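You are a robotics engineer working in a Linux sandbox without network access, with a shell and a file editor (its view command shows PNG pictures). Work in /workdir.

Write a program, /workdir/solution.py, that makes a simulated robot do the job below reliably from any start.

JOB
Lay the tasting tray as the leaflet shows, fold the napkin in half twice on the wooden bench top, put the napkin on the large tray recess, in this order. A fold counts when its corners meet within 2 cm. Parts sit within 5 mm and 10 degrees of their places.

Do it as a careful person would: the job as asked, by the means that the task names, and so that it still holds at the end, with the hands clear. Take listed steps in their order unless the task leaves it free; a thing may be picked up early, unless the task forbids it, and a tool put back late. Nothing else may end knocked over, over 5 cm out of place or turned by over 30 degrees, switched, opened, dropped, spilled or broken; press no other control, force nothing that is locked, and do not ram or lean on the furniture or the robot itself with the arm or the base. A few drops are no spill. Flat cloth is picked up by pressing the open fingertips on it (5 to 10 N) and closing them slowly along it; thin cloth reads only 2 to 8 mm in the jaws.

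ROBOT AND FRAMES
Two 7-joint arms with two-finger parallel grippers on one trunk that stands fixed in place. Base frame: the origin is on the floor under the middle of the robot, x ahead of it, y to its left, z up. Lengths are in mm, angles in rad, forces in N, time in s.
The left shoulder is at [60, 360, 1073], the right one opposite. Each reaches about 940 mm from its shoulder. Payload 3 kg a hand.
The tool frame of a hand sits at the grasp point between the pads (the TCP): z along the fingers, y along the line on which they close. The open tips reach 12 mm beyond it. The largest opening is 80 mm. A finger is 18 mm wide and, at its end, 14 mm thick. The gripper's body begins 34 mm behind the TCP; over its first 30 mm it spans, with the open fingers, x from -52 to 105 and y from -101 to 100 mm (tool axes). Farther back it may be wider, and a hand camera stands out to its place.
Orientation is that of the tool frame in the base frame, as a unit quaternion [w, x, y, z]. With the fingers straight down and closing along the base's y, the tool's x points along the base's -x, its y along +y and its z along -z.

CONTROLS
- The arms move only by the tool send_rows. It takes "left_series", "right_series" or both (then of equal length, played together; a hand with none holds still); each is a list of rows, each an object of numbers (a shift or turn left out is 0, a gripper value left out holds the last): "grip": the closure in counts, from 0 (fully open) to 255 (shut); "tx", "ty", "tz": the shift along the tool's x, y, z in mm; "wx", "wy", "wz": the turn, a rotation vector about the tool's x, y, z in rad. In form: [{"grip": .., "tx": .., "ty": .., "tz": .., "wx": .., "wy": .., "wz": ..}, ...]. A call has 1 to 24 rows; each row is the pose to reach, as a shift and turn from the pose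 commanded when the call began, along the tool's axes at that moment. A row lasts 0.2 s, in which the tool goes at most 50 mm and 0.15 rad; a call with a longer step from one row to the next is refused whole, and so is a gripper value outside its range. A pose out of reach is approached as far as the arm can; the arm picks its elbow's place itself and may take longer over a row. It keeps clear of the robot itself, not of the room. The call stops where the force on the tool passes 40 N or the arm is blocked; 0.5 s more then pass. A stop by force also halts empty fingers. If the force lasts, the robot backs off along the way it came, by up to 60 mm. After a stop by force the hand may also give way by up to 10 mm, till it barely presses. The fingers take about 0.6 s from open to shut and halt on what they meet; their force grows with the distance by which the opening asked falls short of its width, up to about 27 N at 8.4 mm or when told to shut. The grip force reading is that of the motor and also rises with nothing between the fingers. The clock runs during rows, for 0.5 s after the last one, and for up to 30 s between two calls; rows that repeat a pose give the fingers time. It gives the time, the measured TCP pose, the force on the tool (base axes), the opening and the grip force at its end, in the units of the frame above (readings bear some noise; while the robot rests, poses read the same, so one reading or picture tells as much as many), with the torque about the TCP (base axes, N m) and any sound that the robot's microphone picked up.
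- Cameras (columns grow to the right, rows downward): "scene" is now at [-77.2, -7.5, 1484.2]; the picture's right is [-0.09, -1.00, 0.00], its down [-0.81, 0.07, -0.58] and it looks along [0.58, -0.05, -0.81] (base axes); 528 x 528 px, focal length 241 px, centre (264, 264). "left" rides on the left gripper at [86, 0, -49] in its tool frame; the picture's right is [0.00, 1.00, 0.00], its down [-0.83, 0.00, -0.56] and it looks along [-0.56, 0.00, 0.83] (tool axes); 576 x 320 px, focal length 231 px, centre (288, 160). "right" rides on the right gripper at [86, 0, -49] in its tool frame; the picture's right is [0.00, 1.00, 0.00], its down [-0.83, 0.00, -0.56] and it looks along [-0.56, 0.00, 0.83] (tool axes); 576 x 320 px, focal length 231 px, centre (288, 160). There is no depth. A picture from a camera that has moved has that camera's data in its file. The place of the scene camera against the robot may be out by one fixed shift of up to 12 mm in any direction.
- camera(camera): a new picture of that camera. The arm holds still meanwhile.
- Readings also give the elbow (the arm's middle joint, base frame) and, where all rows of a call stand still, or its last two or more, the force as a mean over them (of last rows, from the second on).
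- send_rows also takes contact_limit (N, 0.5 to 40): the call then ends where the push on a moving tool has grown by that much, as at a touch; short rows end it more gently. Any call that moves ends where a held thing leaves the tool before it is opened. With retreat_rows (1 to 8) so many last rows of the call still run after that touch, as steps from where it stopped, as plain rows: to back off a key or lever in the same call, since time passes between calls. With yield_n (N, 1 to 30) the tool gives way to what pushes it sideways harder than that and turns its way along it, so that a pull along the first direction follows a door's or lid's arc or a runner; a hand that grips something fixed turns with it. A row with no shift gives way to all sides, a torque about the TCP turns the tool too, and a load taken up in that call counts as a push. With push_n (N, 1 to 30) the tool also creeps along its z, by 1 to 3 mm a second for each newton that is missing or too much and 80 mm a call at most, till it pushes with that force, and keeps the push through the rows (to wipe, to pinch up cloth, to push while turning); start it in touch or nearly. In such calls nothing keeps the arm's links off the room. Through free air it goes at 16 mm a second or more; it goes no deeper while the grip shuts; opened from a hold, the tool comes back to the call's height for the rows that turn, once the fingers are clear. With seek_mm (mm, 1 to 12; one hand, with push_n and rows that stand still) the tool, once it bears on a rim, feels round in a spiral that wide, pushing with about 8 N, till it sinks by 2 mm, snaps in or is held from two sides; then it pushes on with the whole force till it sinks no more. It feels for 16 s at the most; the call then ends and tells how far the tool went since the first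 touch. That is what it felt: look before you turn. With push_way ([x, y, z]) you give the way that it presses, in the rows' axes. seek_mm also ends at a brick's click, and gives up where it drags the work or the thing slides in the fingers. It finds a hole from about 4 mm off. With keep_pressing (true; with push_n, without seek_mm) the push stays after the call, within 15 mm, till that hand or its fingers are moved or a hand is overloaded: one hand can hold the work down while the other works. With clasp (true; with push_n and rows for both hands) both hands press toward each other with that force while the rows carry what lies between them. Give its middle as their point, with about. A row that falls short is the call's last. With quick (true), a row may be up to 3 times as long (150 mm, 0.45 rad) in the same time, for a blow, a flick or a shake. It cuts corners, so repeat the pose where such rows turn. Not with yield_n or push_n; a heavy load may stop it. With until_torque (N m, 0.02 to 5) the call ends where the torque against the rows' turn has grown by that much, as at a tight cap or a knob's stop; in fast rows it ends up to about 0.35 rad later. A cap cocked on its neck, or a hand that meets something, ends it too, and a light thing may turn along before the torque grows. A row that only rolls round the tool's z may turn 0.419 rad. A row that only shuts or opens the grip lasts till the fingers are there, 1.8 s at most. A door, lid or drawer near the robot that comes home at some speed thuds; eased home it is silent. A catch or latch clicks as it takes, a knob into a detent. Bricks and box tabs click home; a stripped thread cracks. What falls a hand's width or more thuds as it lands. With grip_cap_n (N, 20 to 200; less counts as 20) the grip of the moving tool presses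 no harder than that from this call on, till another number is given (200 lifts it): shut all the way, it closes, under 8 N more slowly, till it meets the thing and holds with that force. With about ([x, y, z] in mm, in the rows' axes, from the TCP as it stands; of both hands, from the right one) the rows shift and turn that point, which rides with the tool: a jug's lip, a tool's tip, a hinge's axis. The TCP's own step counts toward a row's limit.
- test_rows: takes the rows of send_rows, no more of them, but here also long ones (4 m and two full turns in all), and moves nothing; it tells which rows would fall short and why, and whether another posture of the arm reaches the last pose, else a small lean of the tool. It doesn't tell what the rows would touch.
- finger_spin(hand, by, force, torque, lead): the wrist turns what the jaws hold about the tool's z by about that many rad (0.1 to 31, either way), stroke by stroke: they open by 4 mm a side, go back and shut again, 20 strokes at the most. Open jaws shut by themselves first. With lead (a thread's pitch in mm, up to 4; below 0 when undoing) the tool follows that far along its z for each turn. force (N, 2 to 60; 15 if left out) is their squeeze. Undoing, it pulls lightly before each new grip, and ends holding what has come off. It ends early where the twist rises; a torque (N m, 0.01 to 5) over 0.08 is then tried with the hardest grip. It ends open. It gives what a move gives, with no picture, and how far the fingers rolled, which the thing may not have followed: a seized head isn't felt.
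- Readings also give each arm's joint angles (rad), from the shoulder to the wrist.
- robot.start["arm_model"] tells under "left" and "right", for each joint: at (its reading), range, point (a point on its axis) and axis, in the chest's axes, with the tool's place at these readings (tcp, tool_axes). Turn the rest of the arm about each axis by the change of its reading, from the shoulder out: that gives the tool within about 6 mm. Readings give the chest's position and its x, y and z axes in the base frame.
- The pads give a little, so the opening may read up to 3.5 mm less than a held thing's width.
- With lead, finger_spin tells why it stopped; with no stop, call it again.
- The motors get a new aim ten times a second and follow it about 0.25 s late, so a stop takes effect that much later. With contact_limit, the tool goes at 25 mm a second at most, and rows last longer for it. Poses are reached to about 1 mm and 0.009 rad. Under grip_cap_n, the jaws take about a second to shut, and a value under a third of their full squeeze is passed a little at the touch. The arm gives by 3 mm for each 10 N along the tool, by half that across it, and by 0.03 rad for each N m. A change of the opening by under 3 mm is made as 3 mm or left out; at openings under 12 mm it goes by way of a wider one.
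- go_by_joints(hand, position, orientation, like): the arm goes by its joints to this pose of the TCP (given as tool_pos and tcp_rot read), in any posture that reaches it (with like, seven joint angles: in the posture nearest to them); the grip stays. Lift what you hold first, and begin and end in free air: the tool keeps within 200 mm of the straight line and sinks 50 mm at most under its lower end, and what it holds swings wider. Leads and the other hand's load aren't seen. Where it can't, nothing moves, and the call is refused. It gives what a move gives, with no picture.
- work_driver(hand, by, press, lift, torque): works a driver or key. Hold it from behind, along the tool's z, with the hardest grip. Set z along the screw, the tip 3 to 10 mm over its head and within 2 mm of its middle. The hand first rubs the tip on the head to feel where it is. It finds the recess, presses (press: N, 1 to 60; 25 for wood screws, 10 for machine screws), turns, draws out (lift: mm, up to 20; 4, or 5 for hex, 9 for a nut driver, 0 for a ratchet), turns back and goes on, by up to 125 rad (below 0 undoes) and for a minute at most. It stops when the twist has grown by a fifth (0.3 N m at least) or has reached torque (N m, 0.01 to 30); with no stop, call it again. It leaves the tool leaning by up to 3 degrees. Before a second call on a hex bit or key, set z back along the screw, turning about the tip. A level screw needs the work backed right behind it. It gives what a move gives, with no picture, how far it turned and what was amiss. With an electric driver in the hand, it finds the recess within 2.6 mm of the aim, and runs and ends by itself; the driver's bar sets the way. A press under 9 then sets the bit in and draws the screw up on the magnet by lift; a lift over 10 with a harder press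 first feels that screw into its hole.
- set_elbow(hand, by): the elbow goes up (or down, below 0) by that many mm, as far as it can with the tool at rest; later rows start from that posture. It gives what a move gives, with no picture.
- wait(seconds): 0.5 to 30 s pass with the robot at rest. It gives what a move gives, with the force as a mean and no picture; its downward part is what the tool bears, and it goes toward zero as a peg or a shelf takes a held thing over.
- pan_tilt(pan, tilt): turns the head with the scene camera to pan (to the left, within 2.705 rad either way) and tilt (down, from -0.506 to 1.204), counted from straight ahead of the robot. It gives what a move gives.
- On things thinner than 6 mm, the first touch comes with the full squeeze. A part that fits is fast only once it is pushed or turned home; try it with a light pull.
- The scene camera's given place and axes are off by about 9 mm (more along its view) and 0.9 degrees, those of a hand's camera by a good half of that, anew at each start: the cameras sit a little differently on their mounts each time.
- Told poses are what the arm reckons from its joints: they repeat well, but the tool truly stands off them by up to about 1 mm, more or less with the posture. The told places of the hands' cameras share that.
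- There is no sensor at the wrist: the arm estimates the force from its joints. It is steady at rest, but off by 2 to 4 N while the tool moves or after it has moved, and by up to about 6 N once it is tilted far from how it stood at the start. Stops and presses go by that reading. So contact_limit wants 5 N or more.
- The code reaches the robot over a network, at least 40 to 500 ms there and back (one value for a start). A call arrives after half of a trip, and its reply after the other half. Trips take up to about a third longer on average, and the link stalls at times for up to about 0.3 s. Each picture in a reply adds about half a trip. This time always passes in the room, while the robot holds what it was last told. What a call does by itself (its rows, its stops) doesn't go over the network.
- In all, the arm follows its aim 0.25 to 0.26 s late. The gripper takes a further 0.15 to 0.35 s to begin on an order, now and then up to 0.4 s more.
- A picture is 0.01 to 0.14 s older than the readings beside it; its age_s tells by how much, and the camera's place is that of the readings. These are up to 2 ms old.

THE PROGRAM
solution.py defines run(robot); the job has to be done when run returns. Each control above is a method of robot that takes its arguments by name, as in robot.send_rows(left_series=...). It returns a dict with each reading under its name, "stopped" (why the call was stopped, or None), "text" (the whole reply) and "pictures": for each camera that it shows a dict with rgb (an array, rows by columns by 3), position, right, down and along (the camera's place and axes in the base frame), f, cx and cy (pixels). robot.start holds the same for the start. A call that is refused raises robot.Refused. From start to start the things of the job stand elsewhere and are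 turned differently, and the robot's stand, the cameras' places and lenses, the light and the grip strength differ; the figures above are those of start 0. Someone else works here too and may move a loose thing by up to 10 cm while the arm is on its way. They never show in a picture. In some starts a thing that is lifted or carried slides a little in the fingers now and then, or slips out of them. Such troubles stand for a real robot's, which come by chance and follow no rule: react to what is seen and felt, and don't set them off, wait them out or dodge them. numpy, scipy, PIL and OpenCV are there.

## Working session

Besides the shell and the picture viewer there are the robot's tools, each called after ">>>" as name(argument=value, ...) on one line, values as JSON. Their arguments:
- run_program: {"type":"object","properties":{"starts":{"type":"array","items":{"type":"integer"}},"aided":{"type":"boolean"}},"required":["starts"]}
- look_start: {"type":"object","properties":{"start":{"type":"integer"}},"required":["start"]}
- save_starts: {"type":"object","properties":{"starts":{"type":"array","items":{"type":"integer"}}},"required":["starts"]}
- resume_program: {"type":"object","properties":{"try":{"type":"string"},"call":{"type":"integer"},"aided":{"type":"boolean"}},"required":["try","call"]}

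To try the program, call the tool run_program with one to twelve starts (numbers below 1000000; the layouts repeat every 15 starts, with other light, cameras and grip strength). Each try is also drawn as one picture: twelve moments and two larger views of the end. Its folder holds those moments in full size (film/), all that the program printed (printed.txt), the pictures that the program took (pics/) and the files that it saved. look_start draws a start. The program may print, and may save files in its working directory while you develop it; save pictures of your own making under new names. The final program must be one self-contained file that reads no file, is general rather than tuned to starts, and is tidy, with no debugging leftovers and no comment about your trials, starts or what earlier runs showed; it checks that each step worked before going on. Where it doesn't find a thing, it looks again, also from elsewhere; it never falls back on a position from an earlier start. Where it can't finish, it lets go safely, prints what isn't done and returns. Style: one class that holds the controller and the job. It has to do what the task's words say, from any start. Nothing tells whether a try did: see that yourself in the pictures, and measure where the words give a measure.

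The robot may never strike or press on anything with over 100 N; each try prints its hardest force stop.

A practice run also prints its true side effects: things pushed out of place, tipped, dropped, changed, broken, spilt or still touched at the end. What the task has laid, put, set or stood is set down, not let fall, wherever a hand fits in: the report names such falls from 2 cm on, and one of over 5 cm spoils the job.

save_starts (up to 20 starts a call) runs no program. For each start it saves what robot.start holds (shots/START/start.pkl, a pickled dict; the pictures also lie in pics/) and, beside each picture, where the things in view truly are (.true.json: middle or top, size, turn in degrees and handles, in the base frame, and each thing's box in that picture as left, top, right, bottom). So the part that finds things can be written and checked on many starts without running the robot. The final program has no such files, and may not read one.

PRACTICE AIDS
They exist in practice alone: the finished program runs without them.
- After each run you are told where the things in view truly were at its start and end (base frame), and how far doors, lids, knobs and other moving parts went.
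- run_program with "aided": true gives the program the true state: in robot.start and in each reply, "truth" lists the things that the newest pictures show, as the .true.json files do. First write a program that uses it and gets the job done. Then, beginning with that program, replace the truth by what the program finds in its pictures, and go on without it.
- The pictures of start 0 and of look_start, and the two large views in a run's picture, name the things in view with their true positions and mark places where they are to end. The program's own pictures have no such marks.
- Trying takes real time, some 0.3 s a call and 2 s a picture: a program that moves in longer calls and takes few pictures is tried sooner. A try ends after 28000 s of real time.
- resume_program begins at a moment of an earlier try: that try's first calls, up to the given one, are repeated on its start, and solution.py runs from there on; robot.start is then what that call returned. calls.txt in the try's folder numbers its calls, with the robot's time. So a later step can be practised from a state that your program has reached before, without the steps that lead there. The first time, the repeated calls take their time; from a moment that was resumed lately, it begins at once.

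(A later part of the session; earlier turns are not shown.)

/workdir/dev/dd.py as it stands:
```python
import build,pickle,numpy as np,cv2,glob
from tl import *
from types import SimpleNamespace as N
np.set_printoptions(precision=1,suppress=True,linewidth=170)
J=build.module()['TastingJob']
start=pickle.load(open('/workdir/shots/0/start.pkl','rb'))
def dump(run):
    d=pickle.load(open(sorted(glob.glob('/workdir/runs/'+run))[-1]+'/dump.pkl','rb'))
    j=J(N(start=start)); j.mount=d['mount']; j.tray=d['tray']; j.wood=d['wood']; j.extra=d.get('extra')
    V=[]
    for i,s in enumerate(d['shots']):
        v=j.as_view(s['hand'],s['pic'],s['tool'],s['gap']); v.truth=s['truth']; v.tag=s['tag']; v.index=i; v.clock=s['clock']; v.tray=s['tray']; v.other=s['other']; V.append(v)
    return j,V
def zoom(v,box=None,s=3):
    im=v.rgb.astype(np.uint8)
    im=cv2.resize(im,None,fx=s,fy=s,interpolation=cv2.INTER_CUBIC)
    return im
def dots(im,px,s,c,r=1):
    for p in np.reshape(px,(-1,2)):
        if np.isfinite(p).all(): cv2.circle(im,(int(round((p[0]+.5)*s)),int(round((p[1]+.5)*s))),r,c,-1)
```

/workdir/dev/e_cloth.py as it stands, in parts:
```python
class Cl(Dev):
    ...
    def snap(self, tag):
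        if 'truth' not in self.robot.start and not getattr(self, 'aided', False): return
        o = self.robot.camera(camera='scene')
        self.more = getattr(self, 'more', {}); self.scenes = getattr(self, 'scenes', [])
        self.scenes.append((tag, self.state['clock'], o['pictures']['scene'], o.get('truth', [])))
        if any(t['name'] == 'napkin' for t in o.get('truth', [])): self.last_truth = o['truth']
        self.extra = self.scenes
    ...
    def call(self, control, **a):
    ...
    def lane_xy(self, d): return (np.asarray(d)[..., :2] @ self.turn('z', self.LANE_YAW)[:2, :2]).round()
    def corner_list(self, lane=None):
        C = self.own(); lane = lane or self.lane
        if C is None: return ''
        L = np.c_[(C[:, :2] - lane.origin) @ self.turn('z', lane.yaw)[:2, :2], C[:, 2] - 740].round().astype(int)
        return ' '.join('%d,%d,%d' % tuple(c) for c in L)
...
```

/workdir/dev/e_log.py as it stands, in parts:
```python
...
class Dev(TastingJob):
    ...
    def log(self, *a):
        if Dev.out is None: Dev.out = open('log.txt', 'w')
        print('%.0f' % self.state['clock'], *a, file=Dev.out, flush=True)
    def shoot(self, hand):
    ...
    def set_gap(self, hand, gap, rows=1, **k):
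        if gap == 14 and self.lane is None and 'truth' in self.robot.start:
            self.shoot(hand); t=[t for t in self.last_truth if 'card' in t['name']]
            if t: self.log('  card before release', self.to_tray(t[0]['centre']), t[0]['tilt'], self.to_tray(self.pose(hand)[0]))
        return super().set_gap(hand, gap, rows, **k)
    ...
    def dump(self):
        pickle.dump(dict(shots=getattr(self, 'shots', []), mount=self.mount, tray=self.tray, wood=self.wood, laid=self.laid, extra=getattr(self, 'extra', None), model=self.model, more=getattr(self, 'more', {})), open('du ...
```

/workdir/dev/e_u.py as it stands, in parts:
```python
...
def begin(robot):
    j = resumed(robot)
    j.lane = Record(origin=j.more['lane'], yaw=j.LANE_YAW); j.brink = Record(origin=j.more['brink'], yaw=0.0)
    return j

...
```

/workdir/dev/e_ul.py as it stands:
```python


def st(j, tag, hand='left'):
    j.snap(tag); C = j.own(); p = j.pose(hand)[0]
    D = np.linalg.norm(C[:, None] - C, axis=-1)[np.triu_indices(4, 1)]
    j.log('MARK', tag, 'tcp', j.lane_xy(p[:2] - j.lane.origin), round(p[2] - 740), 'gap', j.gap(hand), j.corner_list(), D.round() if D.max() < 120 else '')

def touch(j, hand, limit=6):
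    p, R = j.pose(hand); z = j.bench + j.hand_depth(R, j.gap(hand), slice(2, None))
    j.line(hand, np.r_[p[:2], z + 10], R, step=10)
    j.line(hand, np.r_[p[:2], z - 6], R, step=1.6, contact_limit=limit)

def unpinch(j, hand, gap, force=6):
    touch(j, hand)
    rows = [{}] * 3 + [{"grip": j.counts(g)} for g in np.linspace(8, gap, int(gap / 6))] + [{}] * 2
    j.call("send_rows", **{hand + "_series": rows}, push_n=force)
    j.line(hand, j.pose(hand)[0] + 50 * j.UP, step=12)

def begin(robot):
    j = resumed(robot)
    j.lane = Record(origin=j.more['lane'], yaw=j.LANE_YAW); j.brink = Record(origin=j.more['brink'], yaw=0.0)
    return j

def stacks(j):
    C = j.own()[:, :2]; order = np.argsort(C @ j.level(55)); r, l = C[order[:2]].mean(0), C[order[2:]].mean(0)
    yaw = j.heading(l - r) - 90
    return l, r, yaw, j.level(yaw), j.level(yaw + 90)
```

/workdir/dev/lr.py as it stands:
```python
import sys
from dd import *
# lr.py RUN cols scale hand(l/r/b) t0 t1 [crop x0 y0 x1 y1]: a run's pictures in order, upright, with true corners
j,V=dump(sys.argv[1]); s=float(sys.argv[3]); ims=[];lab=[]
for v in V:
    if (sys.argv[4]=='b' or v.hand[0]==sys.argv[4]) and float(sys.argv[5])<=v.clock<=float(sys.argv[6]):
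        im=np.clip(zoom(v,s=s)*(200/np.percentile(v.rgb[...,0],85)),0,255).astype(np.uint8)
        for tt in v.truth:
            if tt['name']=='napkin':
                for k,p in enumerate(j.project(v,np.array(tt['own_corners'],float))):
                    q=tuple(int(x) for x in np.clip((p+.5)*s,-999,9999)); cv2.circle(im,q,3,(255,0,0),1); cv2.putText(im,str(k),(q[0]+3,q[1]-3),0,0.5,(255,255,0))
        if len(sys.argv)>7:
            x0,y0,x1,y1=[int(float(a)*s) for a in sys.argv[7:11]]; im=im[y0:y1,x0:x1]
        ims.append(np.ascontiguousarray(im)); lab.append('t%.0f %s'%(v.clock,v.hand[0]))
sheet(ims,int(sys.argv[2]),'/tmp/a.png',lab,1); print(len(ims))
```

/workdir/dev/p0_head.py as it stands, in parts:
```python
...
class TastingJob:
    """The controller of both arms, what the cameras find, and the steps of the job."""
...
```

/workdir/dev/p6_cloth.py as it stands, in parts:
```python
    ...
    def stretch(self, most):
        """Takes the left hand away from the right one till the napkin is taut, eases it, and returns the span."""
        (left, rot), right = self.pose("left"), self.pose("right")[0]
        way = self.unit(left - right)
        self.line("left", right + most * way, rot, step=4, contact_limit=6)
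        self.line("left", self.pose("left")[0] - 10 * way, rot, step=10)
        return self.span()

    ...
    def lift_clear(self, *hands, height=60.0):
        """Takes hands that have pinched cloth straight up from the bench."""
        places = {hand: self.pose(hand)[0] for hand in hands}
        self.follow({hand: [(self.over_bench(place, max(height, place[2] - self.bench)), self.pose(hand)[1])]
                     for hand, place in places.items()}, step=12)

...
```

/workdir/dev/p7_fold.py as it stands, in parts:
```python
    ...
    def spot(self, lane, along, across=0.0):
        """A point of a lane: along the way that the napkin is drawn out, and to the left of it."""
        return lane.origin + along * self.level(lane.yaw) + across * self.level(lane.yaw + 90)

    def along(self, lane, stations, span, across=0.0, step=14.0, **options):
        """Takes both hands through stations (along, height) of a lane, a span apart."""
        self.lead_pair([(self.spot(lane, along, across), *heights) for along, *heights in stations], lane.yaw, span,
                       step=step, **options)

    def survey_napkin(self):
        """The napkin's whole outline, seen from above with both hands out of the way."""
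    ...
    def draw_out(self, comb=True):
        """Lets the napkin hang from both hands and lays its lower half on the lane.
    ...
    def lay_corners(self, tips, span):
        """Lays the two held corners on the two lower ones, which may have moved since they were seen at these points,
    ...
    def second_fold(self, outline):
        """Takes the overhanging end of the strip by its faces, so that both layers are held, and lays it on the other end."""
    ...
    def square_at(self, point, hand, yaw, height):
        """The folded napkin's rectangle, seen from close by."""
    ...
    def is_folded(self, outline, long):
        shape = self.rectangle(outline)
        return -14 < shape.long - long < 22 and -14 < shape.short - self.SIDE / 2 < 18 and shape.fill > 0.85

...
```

```bash
cd /workdir/dev; cat e_ul.py - > e_u.py <<'EOF'
class T(Cl):
    def comb_corner(self, span):
        lp = self.lead_pair
        def each(stations, *a, **k):
            for s in stations:
                lp([s], *a, **k); self.snap('comb'); self.log('MARK comb', self.corner_list())
        self.lead_pair = each
        try: super().comb_corner(span)
        finally: del self.lead_pair
    def hover_corners(self, tips, span, back, height):
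        super().hover_corners(tips, span, back, height); self.shoot('left')
        self.log('MARK hover', self.lane_xy(np.array(tips) - self.lane.origin).astype(int).tolist(), self.corner_list())
    def rise(self, *hands):
        if len(hands) == 2: self.shoot('left'); self.log('MARK low', self.corner_list())
        super().rise(*hands)

def run(robot):
    j = begin(robot); j.__class__ = T
    try:
        for comb in (True, False, True):
            corners, span = j.draw_out(comb); j.snap('landed')
        j.lay_corners([c.tip for c in corners], span)
        o = j.survey_napkin(); j.is_folded(o, 304)
        j.second_fold(o); j.set_gap('left', 80)
        o = j.square_at(j.spot(j.brink, 200, 45), 'left', 0, 4); j.is_folded(o, 152)
    except Exception:
        j.log(traceback.format_exc())
    j.dump()
EOF
awk '$2>318 && $2<329' ../runs/042_start2/calls.txt | cut -c1-100; python3 mr.py x e_u.py 042_start2@149; cat sv.py | head -20
```

```text
147 319.9 s send_rows
148 324.3 s send_rows
149 324.9 s camera
150 327.1 s send_rows
042_start2 (149, 324.9, 'camera')
import sys,glob
from dd import *
# sv.py RUNPREFIX cols scale tag... : top views (ortho) with true corners, of the pictures whose tag holds one of the words
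def top(j,v,s=1.0,box=None):
    x0,x1,y0,y1=box or (530,950,j.tray[1]+170,j.tray[1]+650)
    xs=x1-(np.arange(int((x1-x0)*s))+.5)/s; ys=y1-(np.arange(int((y1-y0)*s))+.5)/s
    X=np.stack(np.broadcast_arrays(xs[:,None],ys[None,:],j.bench+2),-1)
    im=j.sample(v.rgb,j.project(v,X)); im=np.clip(im*(200/np.percentile(v.rgb[...,0],85)),0,255).astype(np.uint8)
    P=lambda p:(int((y1-p[1])*s),int((x1-p[0])*s))
    for t in v.truth:
        if t['name']=='napkin':
            for k,c in enumerate(t['own_corners']):
                col=(255,0,0) if c[2]<760 else (255,255,0)
                cv2.circle(im,P(c),3,col,1); cv2.putText(im,'%d'%k,P(np.array(c)+[3,-3,0]),0,0.45,col)
    return im
if __name__=='__main__':
    ims=[];lab=[]
    for d in sorted(glob.glob('/workdir/runs/'+sys.argv[1]+'*'),key=lambda s:int(s.split('start')[-1].split('_')[0])):
        name=d.split('/')[-1]; j,V=dump(name)
        for v in V:
```

>>> resume_program(try="042_start2", call=149, aided=true)

```text
start 2: the program ran to its end; ended at 536 s after 108 calls; force stops 0; side effects: none; picture: runs/048_start2/film.png
truly, at the start (base frame, mm): tasting tray middle [805.0, -197.0, 747.0], turned -92.0 degrees; flavour card middle [628.0, 268.0, 773.0], turned -88.0 degrees; iced petit four middle [627.0, 34.0, 763.0], turned 53.0 degrees; iced petit four middle [581.0, -43.0, 762.0], turned 166.0 degrees; iced petit four middle [648.0, -64.0, 763.0], turned -3.0 degrees; iced petit four middle [713.0, 152.0, 757.0], turned 164.0 degrees; cake fork middle [584.0, -343.0, 746.0], turned -7.0 degrees; cake fork middle [638.0, -362.0, 746.0], turned 2.0 degrees; napkin middle [815.0, 249.0, 760.0], its own corners [[804.0, 341.0, 742.0], [786.0, 246.0, 741.0], [837.0, 108.0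, 741.0], [889.0, 300.0, 741.0]], 25% lying open; wooden bench top top [874.0, 370.0, 740.0], turned -90.0 degrees; large tray recess top [809.0, -95.0, 749.0], turned -92.0 degrees; clothes peg middle [642.0, 395.0, 748.0], turned -10.0 degrees; sample plate middle [626.0, -105.0, 743.0], turned -92.0 degrees
truly, at the end (base frame, mm): tasting tray middle [805.0, -197.0, 747.0], turned -92.0 degrees; flavour card middle [881.0, -300.0, 782.0], turned -92.0 degrees; iced petit four middle [627.0, 34.0, 763.0], turned 53.0 degrees; iced petit four middle [581.0, -43.0, 762.0], turned 166.0 degrees; iced petit four middle [648.0, -64.0, 763.0], turned -3.0 degrees; iced petit four middle [745.0, -305.0, 766.0], turned 88.0 degrees; cake fork middle [584.0, -343.0, 746.0], turned -7.0 degrees; cake fork middle [638.0, -362.0, 746.0], turned 2.0 degrees; napkin middle [717.0, 201.0, 748.0], its own corners [[570.0, 231.0, 751.0], [587.0, 248.0, 741.0], [758.0, 269.0, 741.0], [824.0, 252.0, 746.0]], 31% lying open; wooden bench top top [874.0, 370.0, 740.0], turned -90.0 degrees; large tray recess top [809.0, -95.0, 749.0], turned -92.0 degrees; clothes peg middle [642.0, 395.0, 748.0], turned -10.0 degrees; sample plate middle [626.0, -105.0, 743.0], turned -92.0 degrees
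  return _methods._mean(a, axis=axis, dtype=dtype,
  ret = ret.dtype.type(ret / rcount)
```

```bash
cd /workdir/dev; grep -vE "corner \[|touch|hung" ../runs/048_start2/log.txt | cut -c1-170; cat hs.py | head -30
```

```text
332 elbow r [ 1.   0.8 -0.5] [ 0.9  0.8 -0.4]
340 stretch 222 -> 246 of 304 [-1.9  0.1]
347 MARK comb -164,-198,339 -143,-172,92 -163,72,62 -161,66,364
351 MARK comb -165,-194,184 -181,-90,-42 -142,9,53 -161,11,350
355 MARK comb -71,-134,184 -149,-58,11 -68,82,42 -69,81,338
365 MARK trailing [[43, 85], [64, -138]] TT 54,-135,97 63,-138,1 49,46,29 57,131,101
377 stretch 221 -> 244 of 304 [-1.1  0.2]
390 MARK trailing [[6, 83], [100, -114]] TF 53,-134,96 97,-113,1 5,84,8 56,130,102
403 stretch 223 -> 250 of 304 [-0.7  0.6]
410 MARK comb -164,-201,339 -88,-141,110 -172,40,63 -160,69,364
414 MARK comb -164,-197,184 -102,-128,-9 -167,-19,54 -160,15,349
418 MARK comb -72,-137,184 -66,-82,1 -79,48,44 -68,83,339
428 MARK trailing [[37, 80], [94, -138]] TT 54,-137,97 90,-140,1 48,30,5 57,134,102
434 MARK hover [[37, 80], [94, -138]] 122,-129,52 90,-140,1 46,24,1 70,84,60
439 MARK hover [[35, 79], [93, -141]] 107,-135,36 90,-140,1 46,23,1 55,79,42
442 MARK hover [[32, 82], [95, -140]] 96,-138,25 90,-140,1 39,25,1 37,79,33
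448 MARK low 105,-146,9 93,-144,1 19,9,8 35,70,20
457 MARK low 104,-137,13 93,-144,0 18,10,8 28,76,1
460 MARK laid [[37, 80], [94, -138]] span 250 95,-141,12 93,-144,1 19,11,2 28,77,8
471 MARK folded 304 False 253x141 fill 0.79 [11 67]
471 STEP second_fold
496 MARK strip [548.3 169.9] 13.1 len 255 sides 39 48 7,55,10 20,62,1 196,66,1 258,41,8
516 MARK strip [548.3 170.1] 8.7 len 281 sides nan 45 34,60,10 52,71,1 222,66,1 285,40,6
536 MARK strip [548.3 174.5] 7.3 len 280 sides nan 47 29,53,11 48,68,1 220,67,1 283,42,6
536 Traceback (most recent call last):
  File "solution.py", line 2248, in run
    j.second_fold(o); j.set_gap('left', 80)
    ~~~~~~~~~~~~~^^^
  File "solution.py", line 2170, in second_fold
    self.log('STEP second_fold'); super().second_fold(*a); self.snap('f2'); self.log('MARK f2 done', self.corner_list(self.strip))
                                  ~~~~~~~~~~~~~~~~~~~^^^^
  File "solution.py", line 1911, in second_fold
    strip = self.slide_to_brink(outline)
  File "solution.py", line 1907, in slide_to_brink
    raise self.Trouble("the napkin could not be slid to the bench's edge")
<run_path>.TastingJob.Trouble: the napkin could not be slid to the bench's edge

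import sys,glob,pickle
from dd import *
# hs.py RUN cols size [i j ...]: crops of the scene pictures taken while the napkin hangs
def crop(pic,truth,size):
    pos=np.array(pic['position']); A=np.array([pic[k] for k in('right','down','along')])
    pr=lambda p:(lambda l:np.array([pic['cx'],pic['cy']])+pic['f']*l[...,:2]/l[...,2:])((np.array(p,float)-pos)@A.T)
    t=[t for t in truth if t['name']=='napkin']
    if not t: return np.zeros((size,size,3),np.uint8)
    C=pr(t[0]['own_corners']); c=(C.max(0)+C.min(0))/2; h=70; s=size/(2*h)
    M=np.array([[s,0,size/2-s*c[0]],[0,s,size/2-s*c[1]]])
    im=cv2.warpAffine(np.asarray(pic['rgb'])[...,:3].astype(np.uint8),M,(size,size),flags=cv2.INTER_CUBIC)
    for k,p in enumerate(C): 
        q=tuple(int(v) for v in (p-c)*s+size/2); cv2.circle(im,q,2,(255,0,0),-1); cv2.putText(im,str(k),(q[0]+3,q[1]-3),0,0.45,(255,255,0))
    return im
if __name__=='__main__':
    ims=[];lab=[]
    for name in sys.argv[1].split(','):
        D=pickle.load(open('/workdir/runs/%s/dump.pkl'%name,'rb'))
        for i,(tag,clock,pic,truth) in enumerate(D['extra']):
            if len(sys.argv)<=4 or str(i) in sys.argv[4:]: ims.append(crop(pic,truth,int(sys.argv[3]))); lab.append('%s %d t%.0f'%(name[9:],i,clock))
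    sheet(ims,int(sys.argv[2]),'/tmp/a.png',lab,1); print(len(ims))
```

```bash
cd /workdir/dev; python3 hs.py 048_start2 5 280; cp /tmp/a.png /tmp/b.png; python3 lr.py 048_start2 4 0.6 b 360 430
```

```text
13
6
```

View /tmp/b.png

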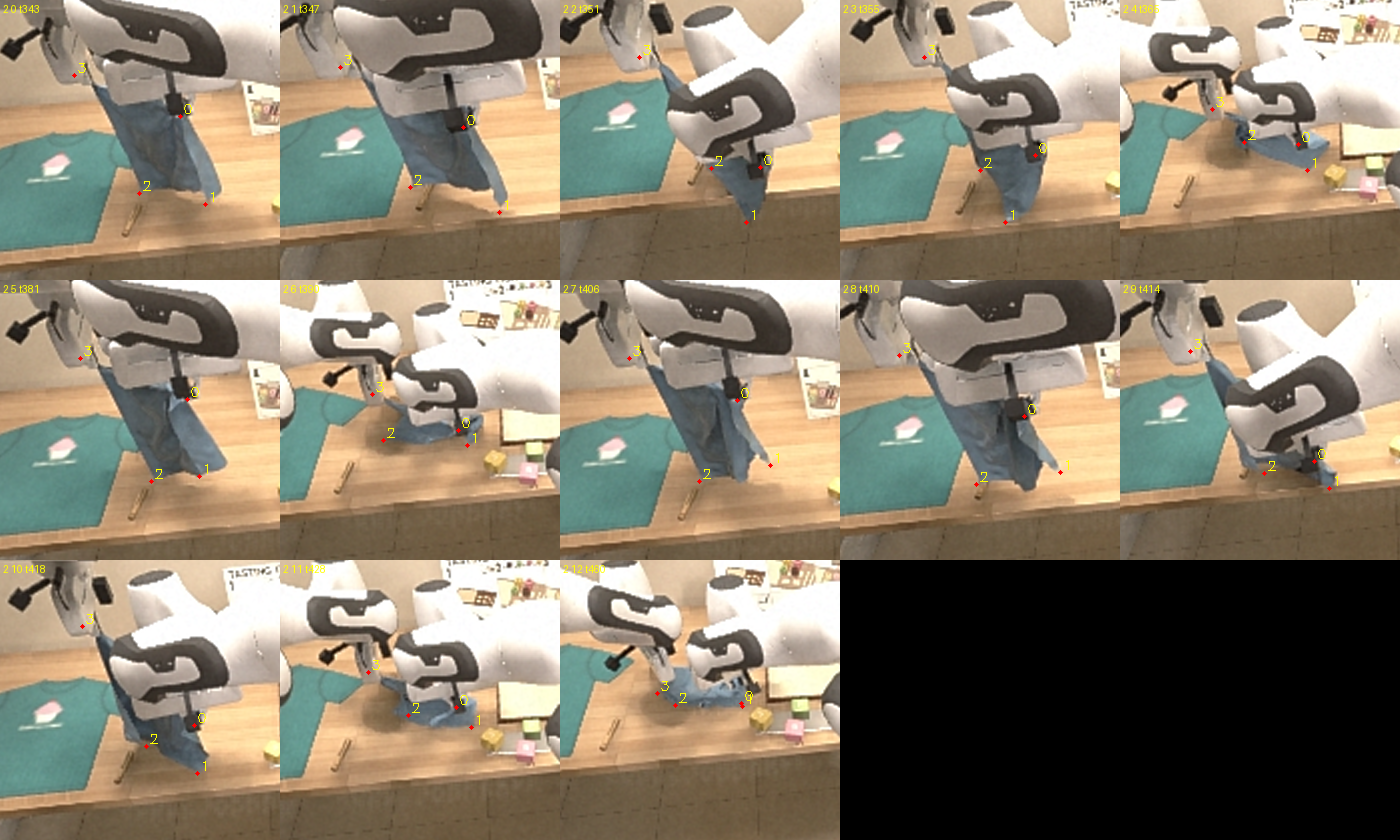

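View /tmp/a.png

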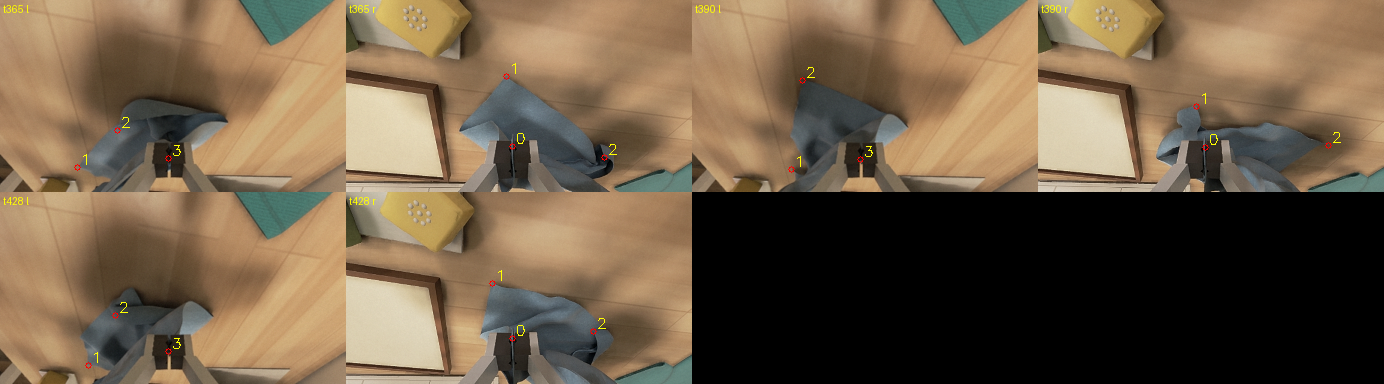

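```bash
cd /workdir/dev; cat e_ul.py - > e_u.py <<'EOF'
def hang(j, lane, at=-60):
    j.lift_clear(*j.HANDS)
    j.along(lane, [(20, 240), (at, 330)], 222, step=18)
    span = j.stretch(j.SIDE); j.along(lane, [(at, 330)], span)
    return span
def mark(j, tag, lane):
    j.snap(tag); j.log('MARK', tag, j.corner_list(lane))

def run(robot):
    j = begin(robot)
    try:
        span = hang(j, j.lane)
        for sl, sr in ((45, 45), (45, 90), (45, 0), (0, -30), (90, 45)):
            j.along(j.lane, [(-60, 330)], span - 3, stances=((sl, 0), (sr, 0)))
            TastingJob.call(j, 'wait', seconds=1.0); mark(j, 'yaw %d %d' % (sl, sr), j.lane)
        lane = Record(origin=np.array([550.0, 225.0]), yaw=-8.0)
        for rep in range(2):
            span = hang(j, lane, -65); mark(j, 'hang', lane)
            for s in ([(-65, 170)], [(0, 170)], [(90, 170)], [(205, 150)]):
                j.along(lane, s, span); mark(j, str(s), lane)
            j.along(lane, [(175, 140), (135, 128), (95, 98)], span); j.shoot('left'); j.shoot('right'); mark(j, 'back', lane)
    except Exception:
        j.log(traceback.format_exc())
    j.dump()
EOF
python3 mr.py x e_u.py 042_start2@149
```

```text
042_start2 (149, 324.9, 'camera')
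```

>>> resume_program(try="042_start2", call=149, aided=true)

```text
start 2: the program ran to its end; ended at 436 s after 59 calls; force stops 0; side effects: tas napkin is still touched; picture: runs/049_start2/film.png
truly, at the start (base frame, mm): tasting tray middle [805.0, -197.0, 747.0], turned -92.0 degrees; flavour card middle [628.0, 268.0, 773.0], turned -88.0 degrees; iced petit four middle [627.0, 34.0, 763.0], turned 53.0 degrees; iced petit four middle [581.0, -43.0, 762.0], turned 166.0 degrees; iced petit four middle [648.0, -64.0, 763.0], turned -3.0 degrees; iced petit four middle [713.0, 152.0, 757.0], turned 164.0 degrees; cake fork middle [584.0, -343.0, 746.0], turned -7.0 degrees; cake fork middle [638.0, -362.0, 746.0], turned 2.0 degrees; napkin middle [815.0, 249.0, 760.0], its own corners [[804.0, 341.0, 742.0], [786.0, 246.0, 741.0], [837.0, 108.0, 741.0], [889.0, 300.0, 741.0]], 25% lying open; wooden bench top top [874.0, 370.0, 740.0], turned -90.0 degrees; large tray recess top [809.0, -95.0, 749.0], turned -92.0 degrees; clothes peg middle [642.0, 395.0, 748.0], turned -10.0 degrees; sample plate middle [626.0, -105.0, 743.0], turned -92.0 degrees
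truly, at the end (base frame, mm): tasting tray middle [805.0, -197.0, 747.0], turned -92.0 degrees; iced petit four middle [627.0, 34.0, 763.0], turned 53.0 degrees; iced petit four middle [581.0, -43.0, 762.0], turned 166.0 degrees; iced petit four middle [648.0, -64.0, 763.0], turned -3.0 degrees; cake fork middle [584.0, -343.0, 746.0], turned -7.0 degrees; napkin middle [673.0, 196.0, 778.0], its own corners [[614.0, 77.0, 838.0], [658.0, 105.0, 741.0], [573.0, 287.0, 748.0], [655.0, 345.0, 843.0]], 31% lying open; wooden bench top top [874.0, 370.0, 740.0], turned -90.0 degrees; large tray recess top [809.0, -95.0, 749.0], turned -92.0 degrees; clothes peg middle [642.0, 395.0, 748.0], turned -10.0 degrees; sample plate middle [626.0, -105.0, 743.0], turned -92.0 degrees; teal t-shirt middle [819.0, 640.0, 742.0], its own corners (two of the hem, then the upper outer ends) [[587.0, 806.0, 742.0], [587.0, 473.0, 742.0], [933.0, 387.0, 743.0], [933.0, 892.0, 743.0]], the middle of its top edge [1021.0, 640.0, 742.0], 100% lying open
```

```bash
cd /workdir/dev; grep -vE "corner \[|touch|hung" ../runs/049_start2/log.txt | cut -c1-170; python3 hs.py 049_start2 6 250; cp /tmp/a.png /tmp/b.png; python3 lr.py 049_start2 4 0.6 b 300 630
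```

```text
332 elbow r [ 0.9  0.8 -0.5] [ 0.9  0.8 -0.4]
340 stretch 221 -> 246 of 304 [-1.7  0.4]
345 MARK yaw 45 45 -72,-133,329 -58,-113,77 -76,119,32 -68,130,334
350 MARK yaw 45 90 -60,-138,329 -77,-119,68 -79,135,34 -68,130,334
357 MARK yaw 45 0 -77,-121,329 -35,-115,108 -72,69,35 -68,128,334
360 elbow r [ 1.1  0.8 -0.6] [ 1.   0.8 -0.4]
365 MARK yaw 0 -30 -75,-112,330 6,-108,127 -56,49,40 -71,118,334
372 MARK yaw 90 45 -69,-134,330 -51,-90,116 -64,81,42 -61,138,335
383 stretch 223 -> 252 of 304 [-1.2  0.6]
384 MARK hang -77,-137,330 -25,-87,108 -63,89,33 -72,134,335
389 MARK [(-65, 170)] -77,-137,171 -23,-92,-50 -64,87,-127 -73,133,175
391 MARK [(0, 170)] -10,-137,170 14,-97,-51 -27,89,-125 -8,134,175
395 MARK [(90, 170)] 80,-136,171 5,-102,-18 -34,85,-87 82,134,175
398 MARK [(205, 150)] 194,-137,148 126,-101,1 11,71,9 197,134,155
402 MARK back 85,-137,99 126,-101,1 10,69,8 87,133,103
414 stretch 222 -> 253 of 304 [-1.4 -0.9]
416 MARK hang -77,-138,330 -23,-72,104 -65,85,32 -72,133,335
420 MARK [(-65, 170)] -76,-138,170 -19,-74,-55 -64,84,-128 -72,134,175
423 MARK [(0, 170)] -11,-137,170 9,-68,-57 -31,84,-124 -8,135,175
426 MARK [(90, 170)] 79,-137,171 1,-76,-23 -42,79,-83 82,135,175
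430 MARK [(205, 150)] 194,-138,148 124,-104,1 15,66,9 197,135,154
433 MARK back 84,-138,98 124,-104,1 14,65,8 87,133,103
17
4
```

View /tmp/b.png

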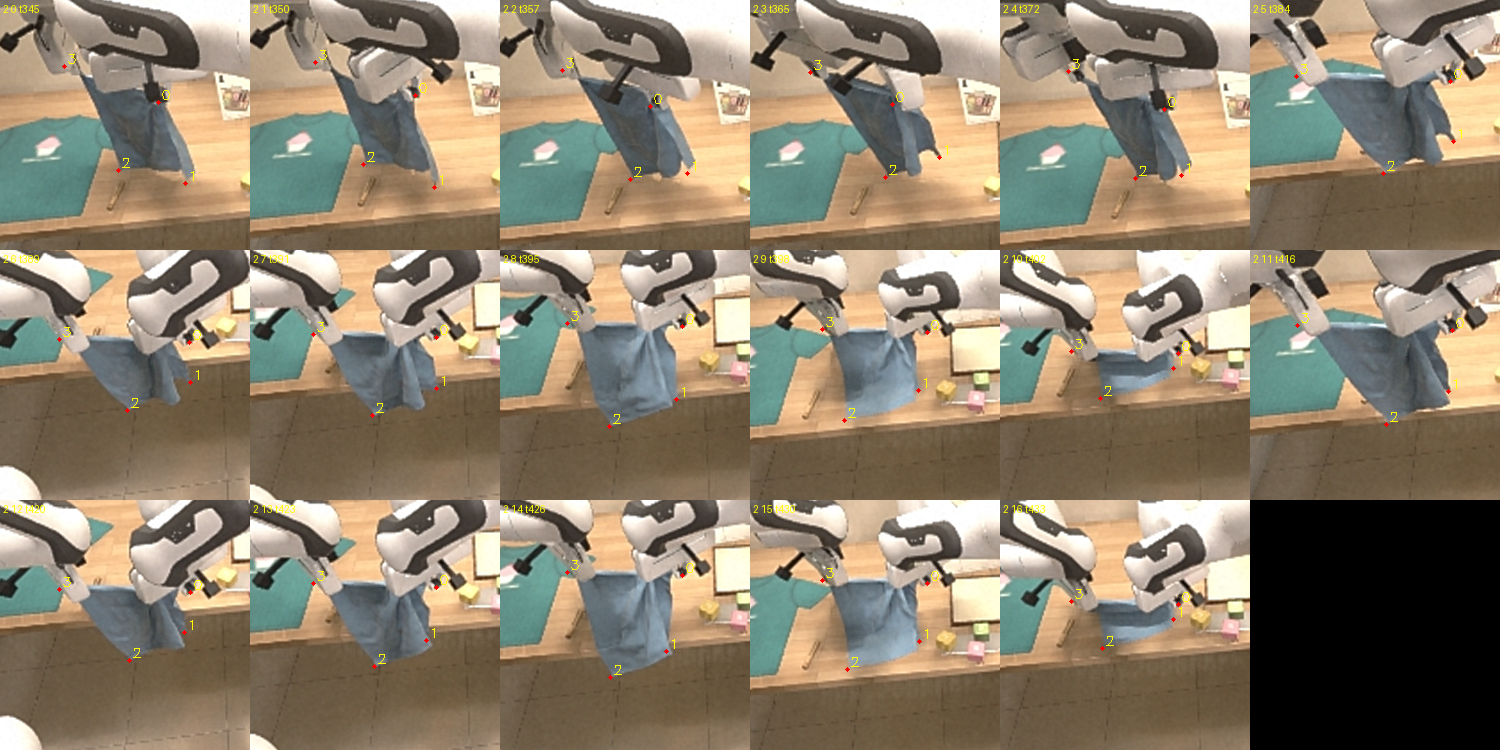

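View /tmp/a.png

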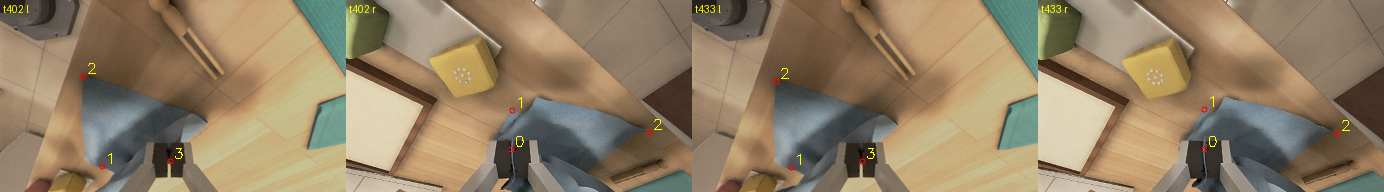

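```bash
cd /workdir; grep -n "def take_two_corners" -A32 dev/old3_p7.txt | head -60
```

```text
76:    def take_two_corners(self, outline):
77-        """Gets two neighbouring corners into the hands. Hung from its rim, the napkin has a corner lowest; hung
78-        from the rim and that corner, it has a neighbour of it lowest, which is drawn onto the bench and pinched."""
79-        if not self.pinch_rim("left", self.rim_hold(outline)):
80-            raise self.Trouble("the pinch at the napkin's rim caught nothing")
81-        yaw = float(np.clip(self.yaw_of("left"), -170, 70))
82-        self.lift_clear("left")
83-        self.lead(25, left=[((outline.points.mean(0) + self.spot(self.lane, 70)) / 2, 360, yaw),
84-                            (self.spot(self.brink, 90, -30), 570, yaw)])
85-        self.call("wait", seconds=1.5)
86-        self.catch_tip()
87-        length, stances = self.span(), ((-yaw, 0), (90, 30))
88-        self.along(self.brink, [(70, 340)], length - 60, 10, step=20, stances=((-yaw, 0), (80, 75)))
89-        self.along(self.brink, [(60, 340)], length - 40, 10, stances=stances)
90-        span = self.stretch(length + 50)
91-        self.call("wait", seconds=1.0)
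92-        self.along(self.brink, [(-55, 330), (-55, 130), (60, 110)], span, 20, step=18, stances=stances)
93-        self.lead_pair([(self.spot(self.brink, 265, 10), 110)], -8, span - 5, stances, step=14)
94-        self.lead(left=[(self.spot(self.brink, 290, min(span / 2 - 30, 130)), 40, yaw)])
95-        self.release("left")
96-        self.take_corner("left", self.spot(self.brink, 95, 20), 0, (0, -25))
97-
98-    # ------------------------------------------------------------------ folding the napkin
99-
100-    LONG_SPAN = SIDE - 28
101-    SHORT_SPAN = SIDE / 2 - 28
102-
103-    def draw_out(self, span):
104-        """Lets the napkin hang from both hands and lays its lower half on the lane."""
105-        self.along(self.lane, [(-50, 320)], span, step=18)
106-        self.call("wait", seconds=1.0)
107-        self.along(self.lane, [(-25, 298), (85, 240), (190, 155), (170, 130)], span)
108-
```

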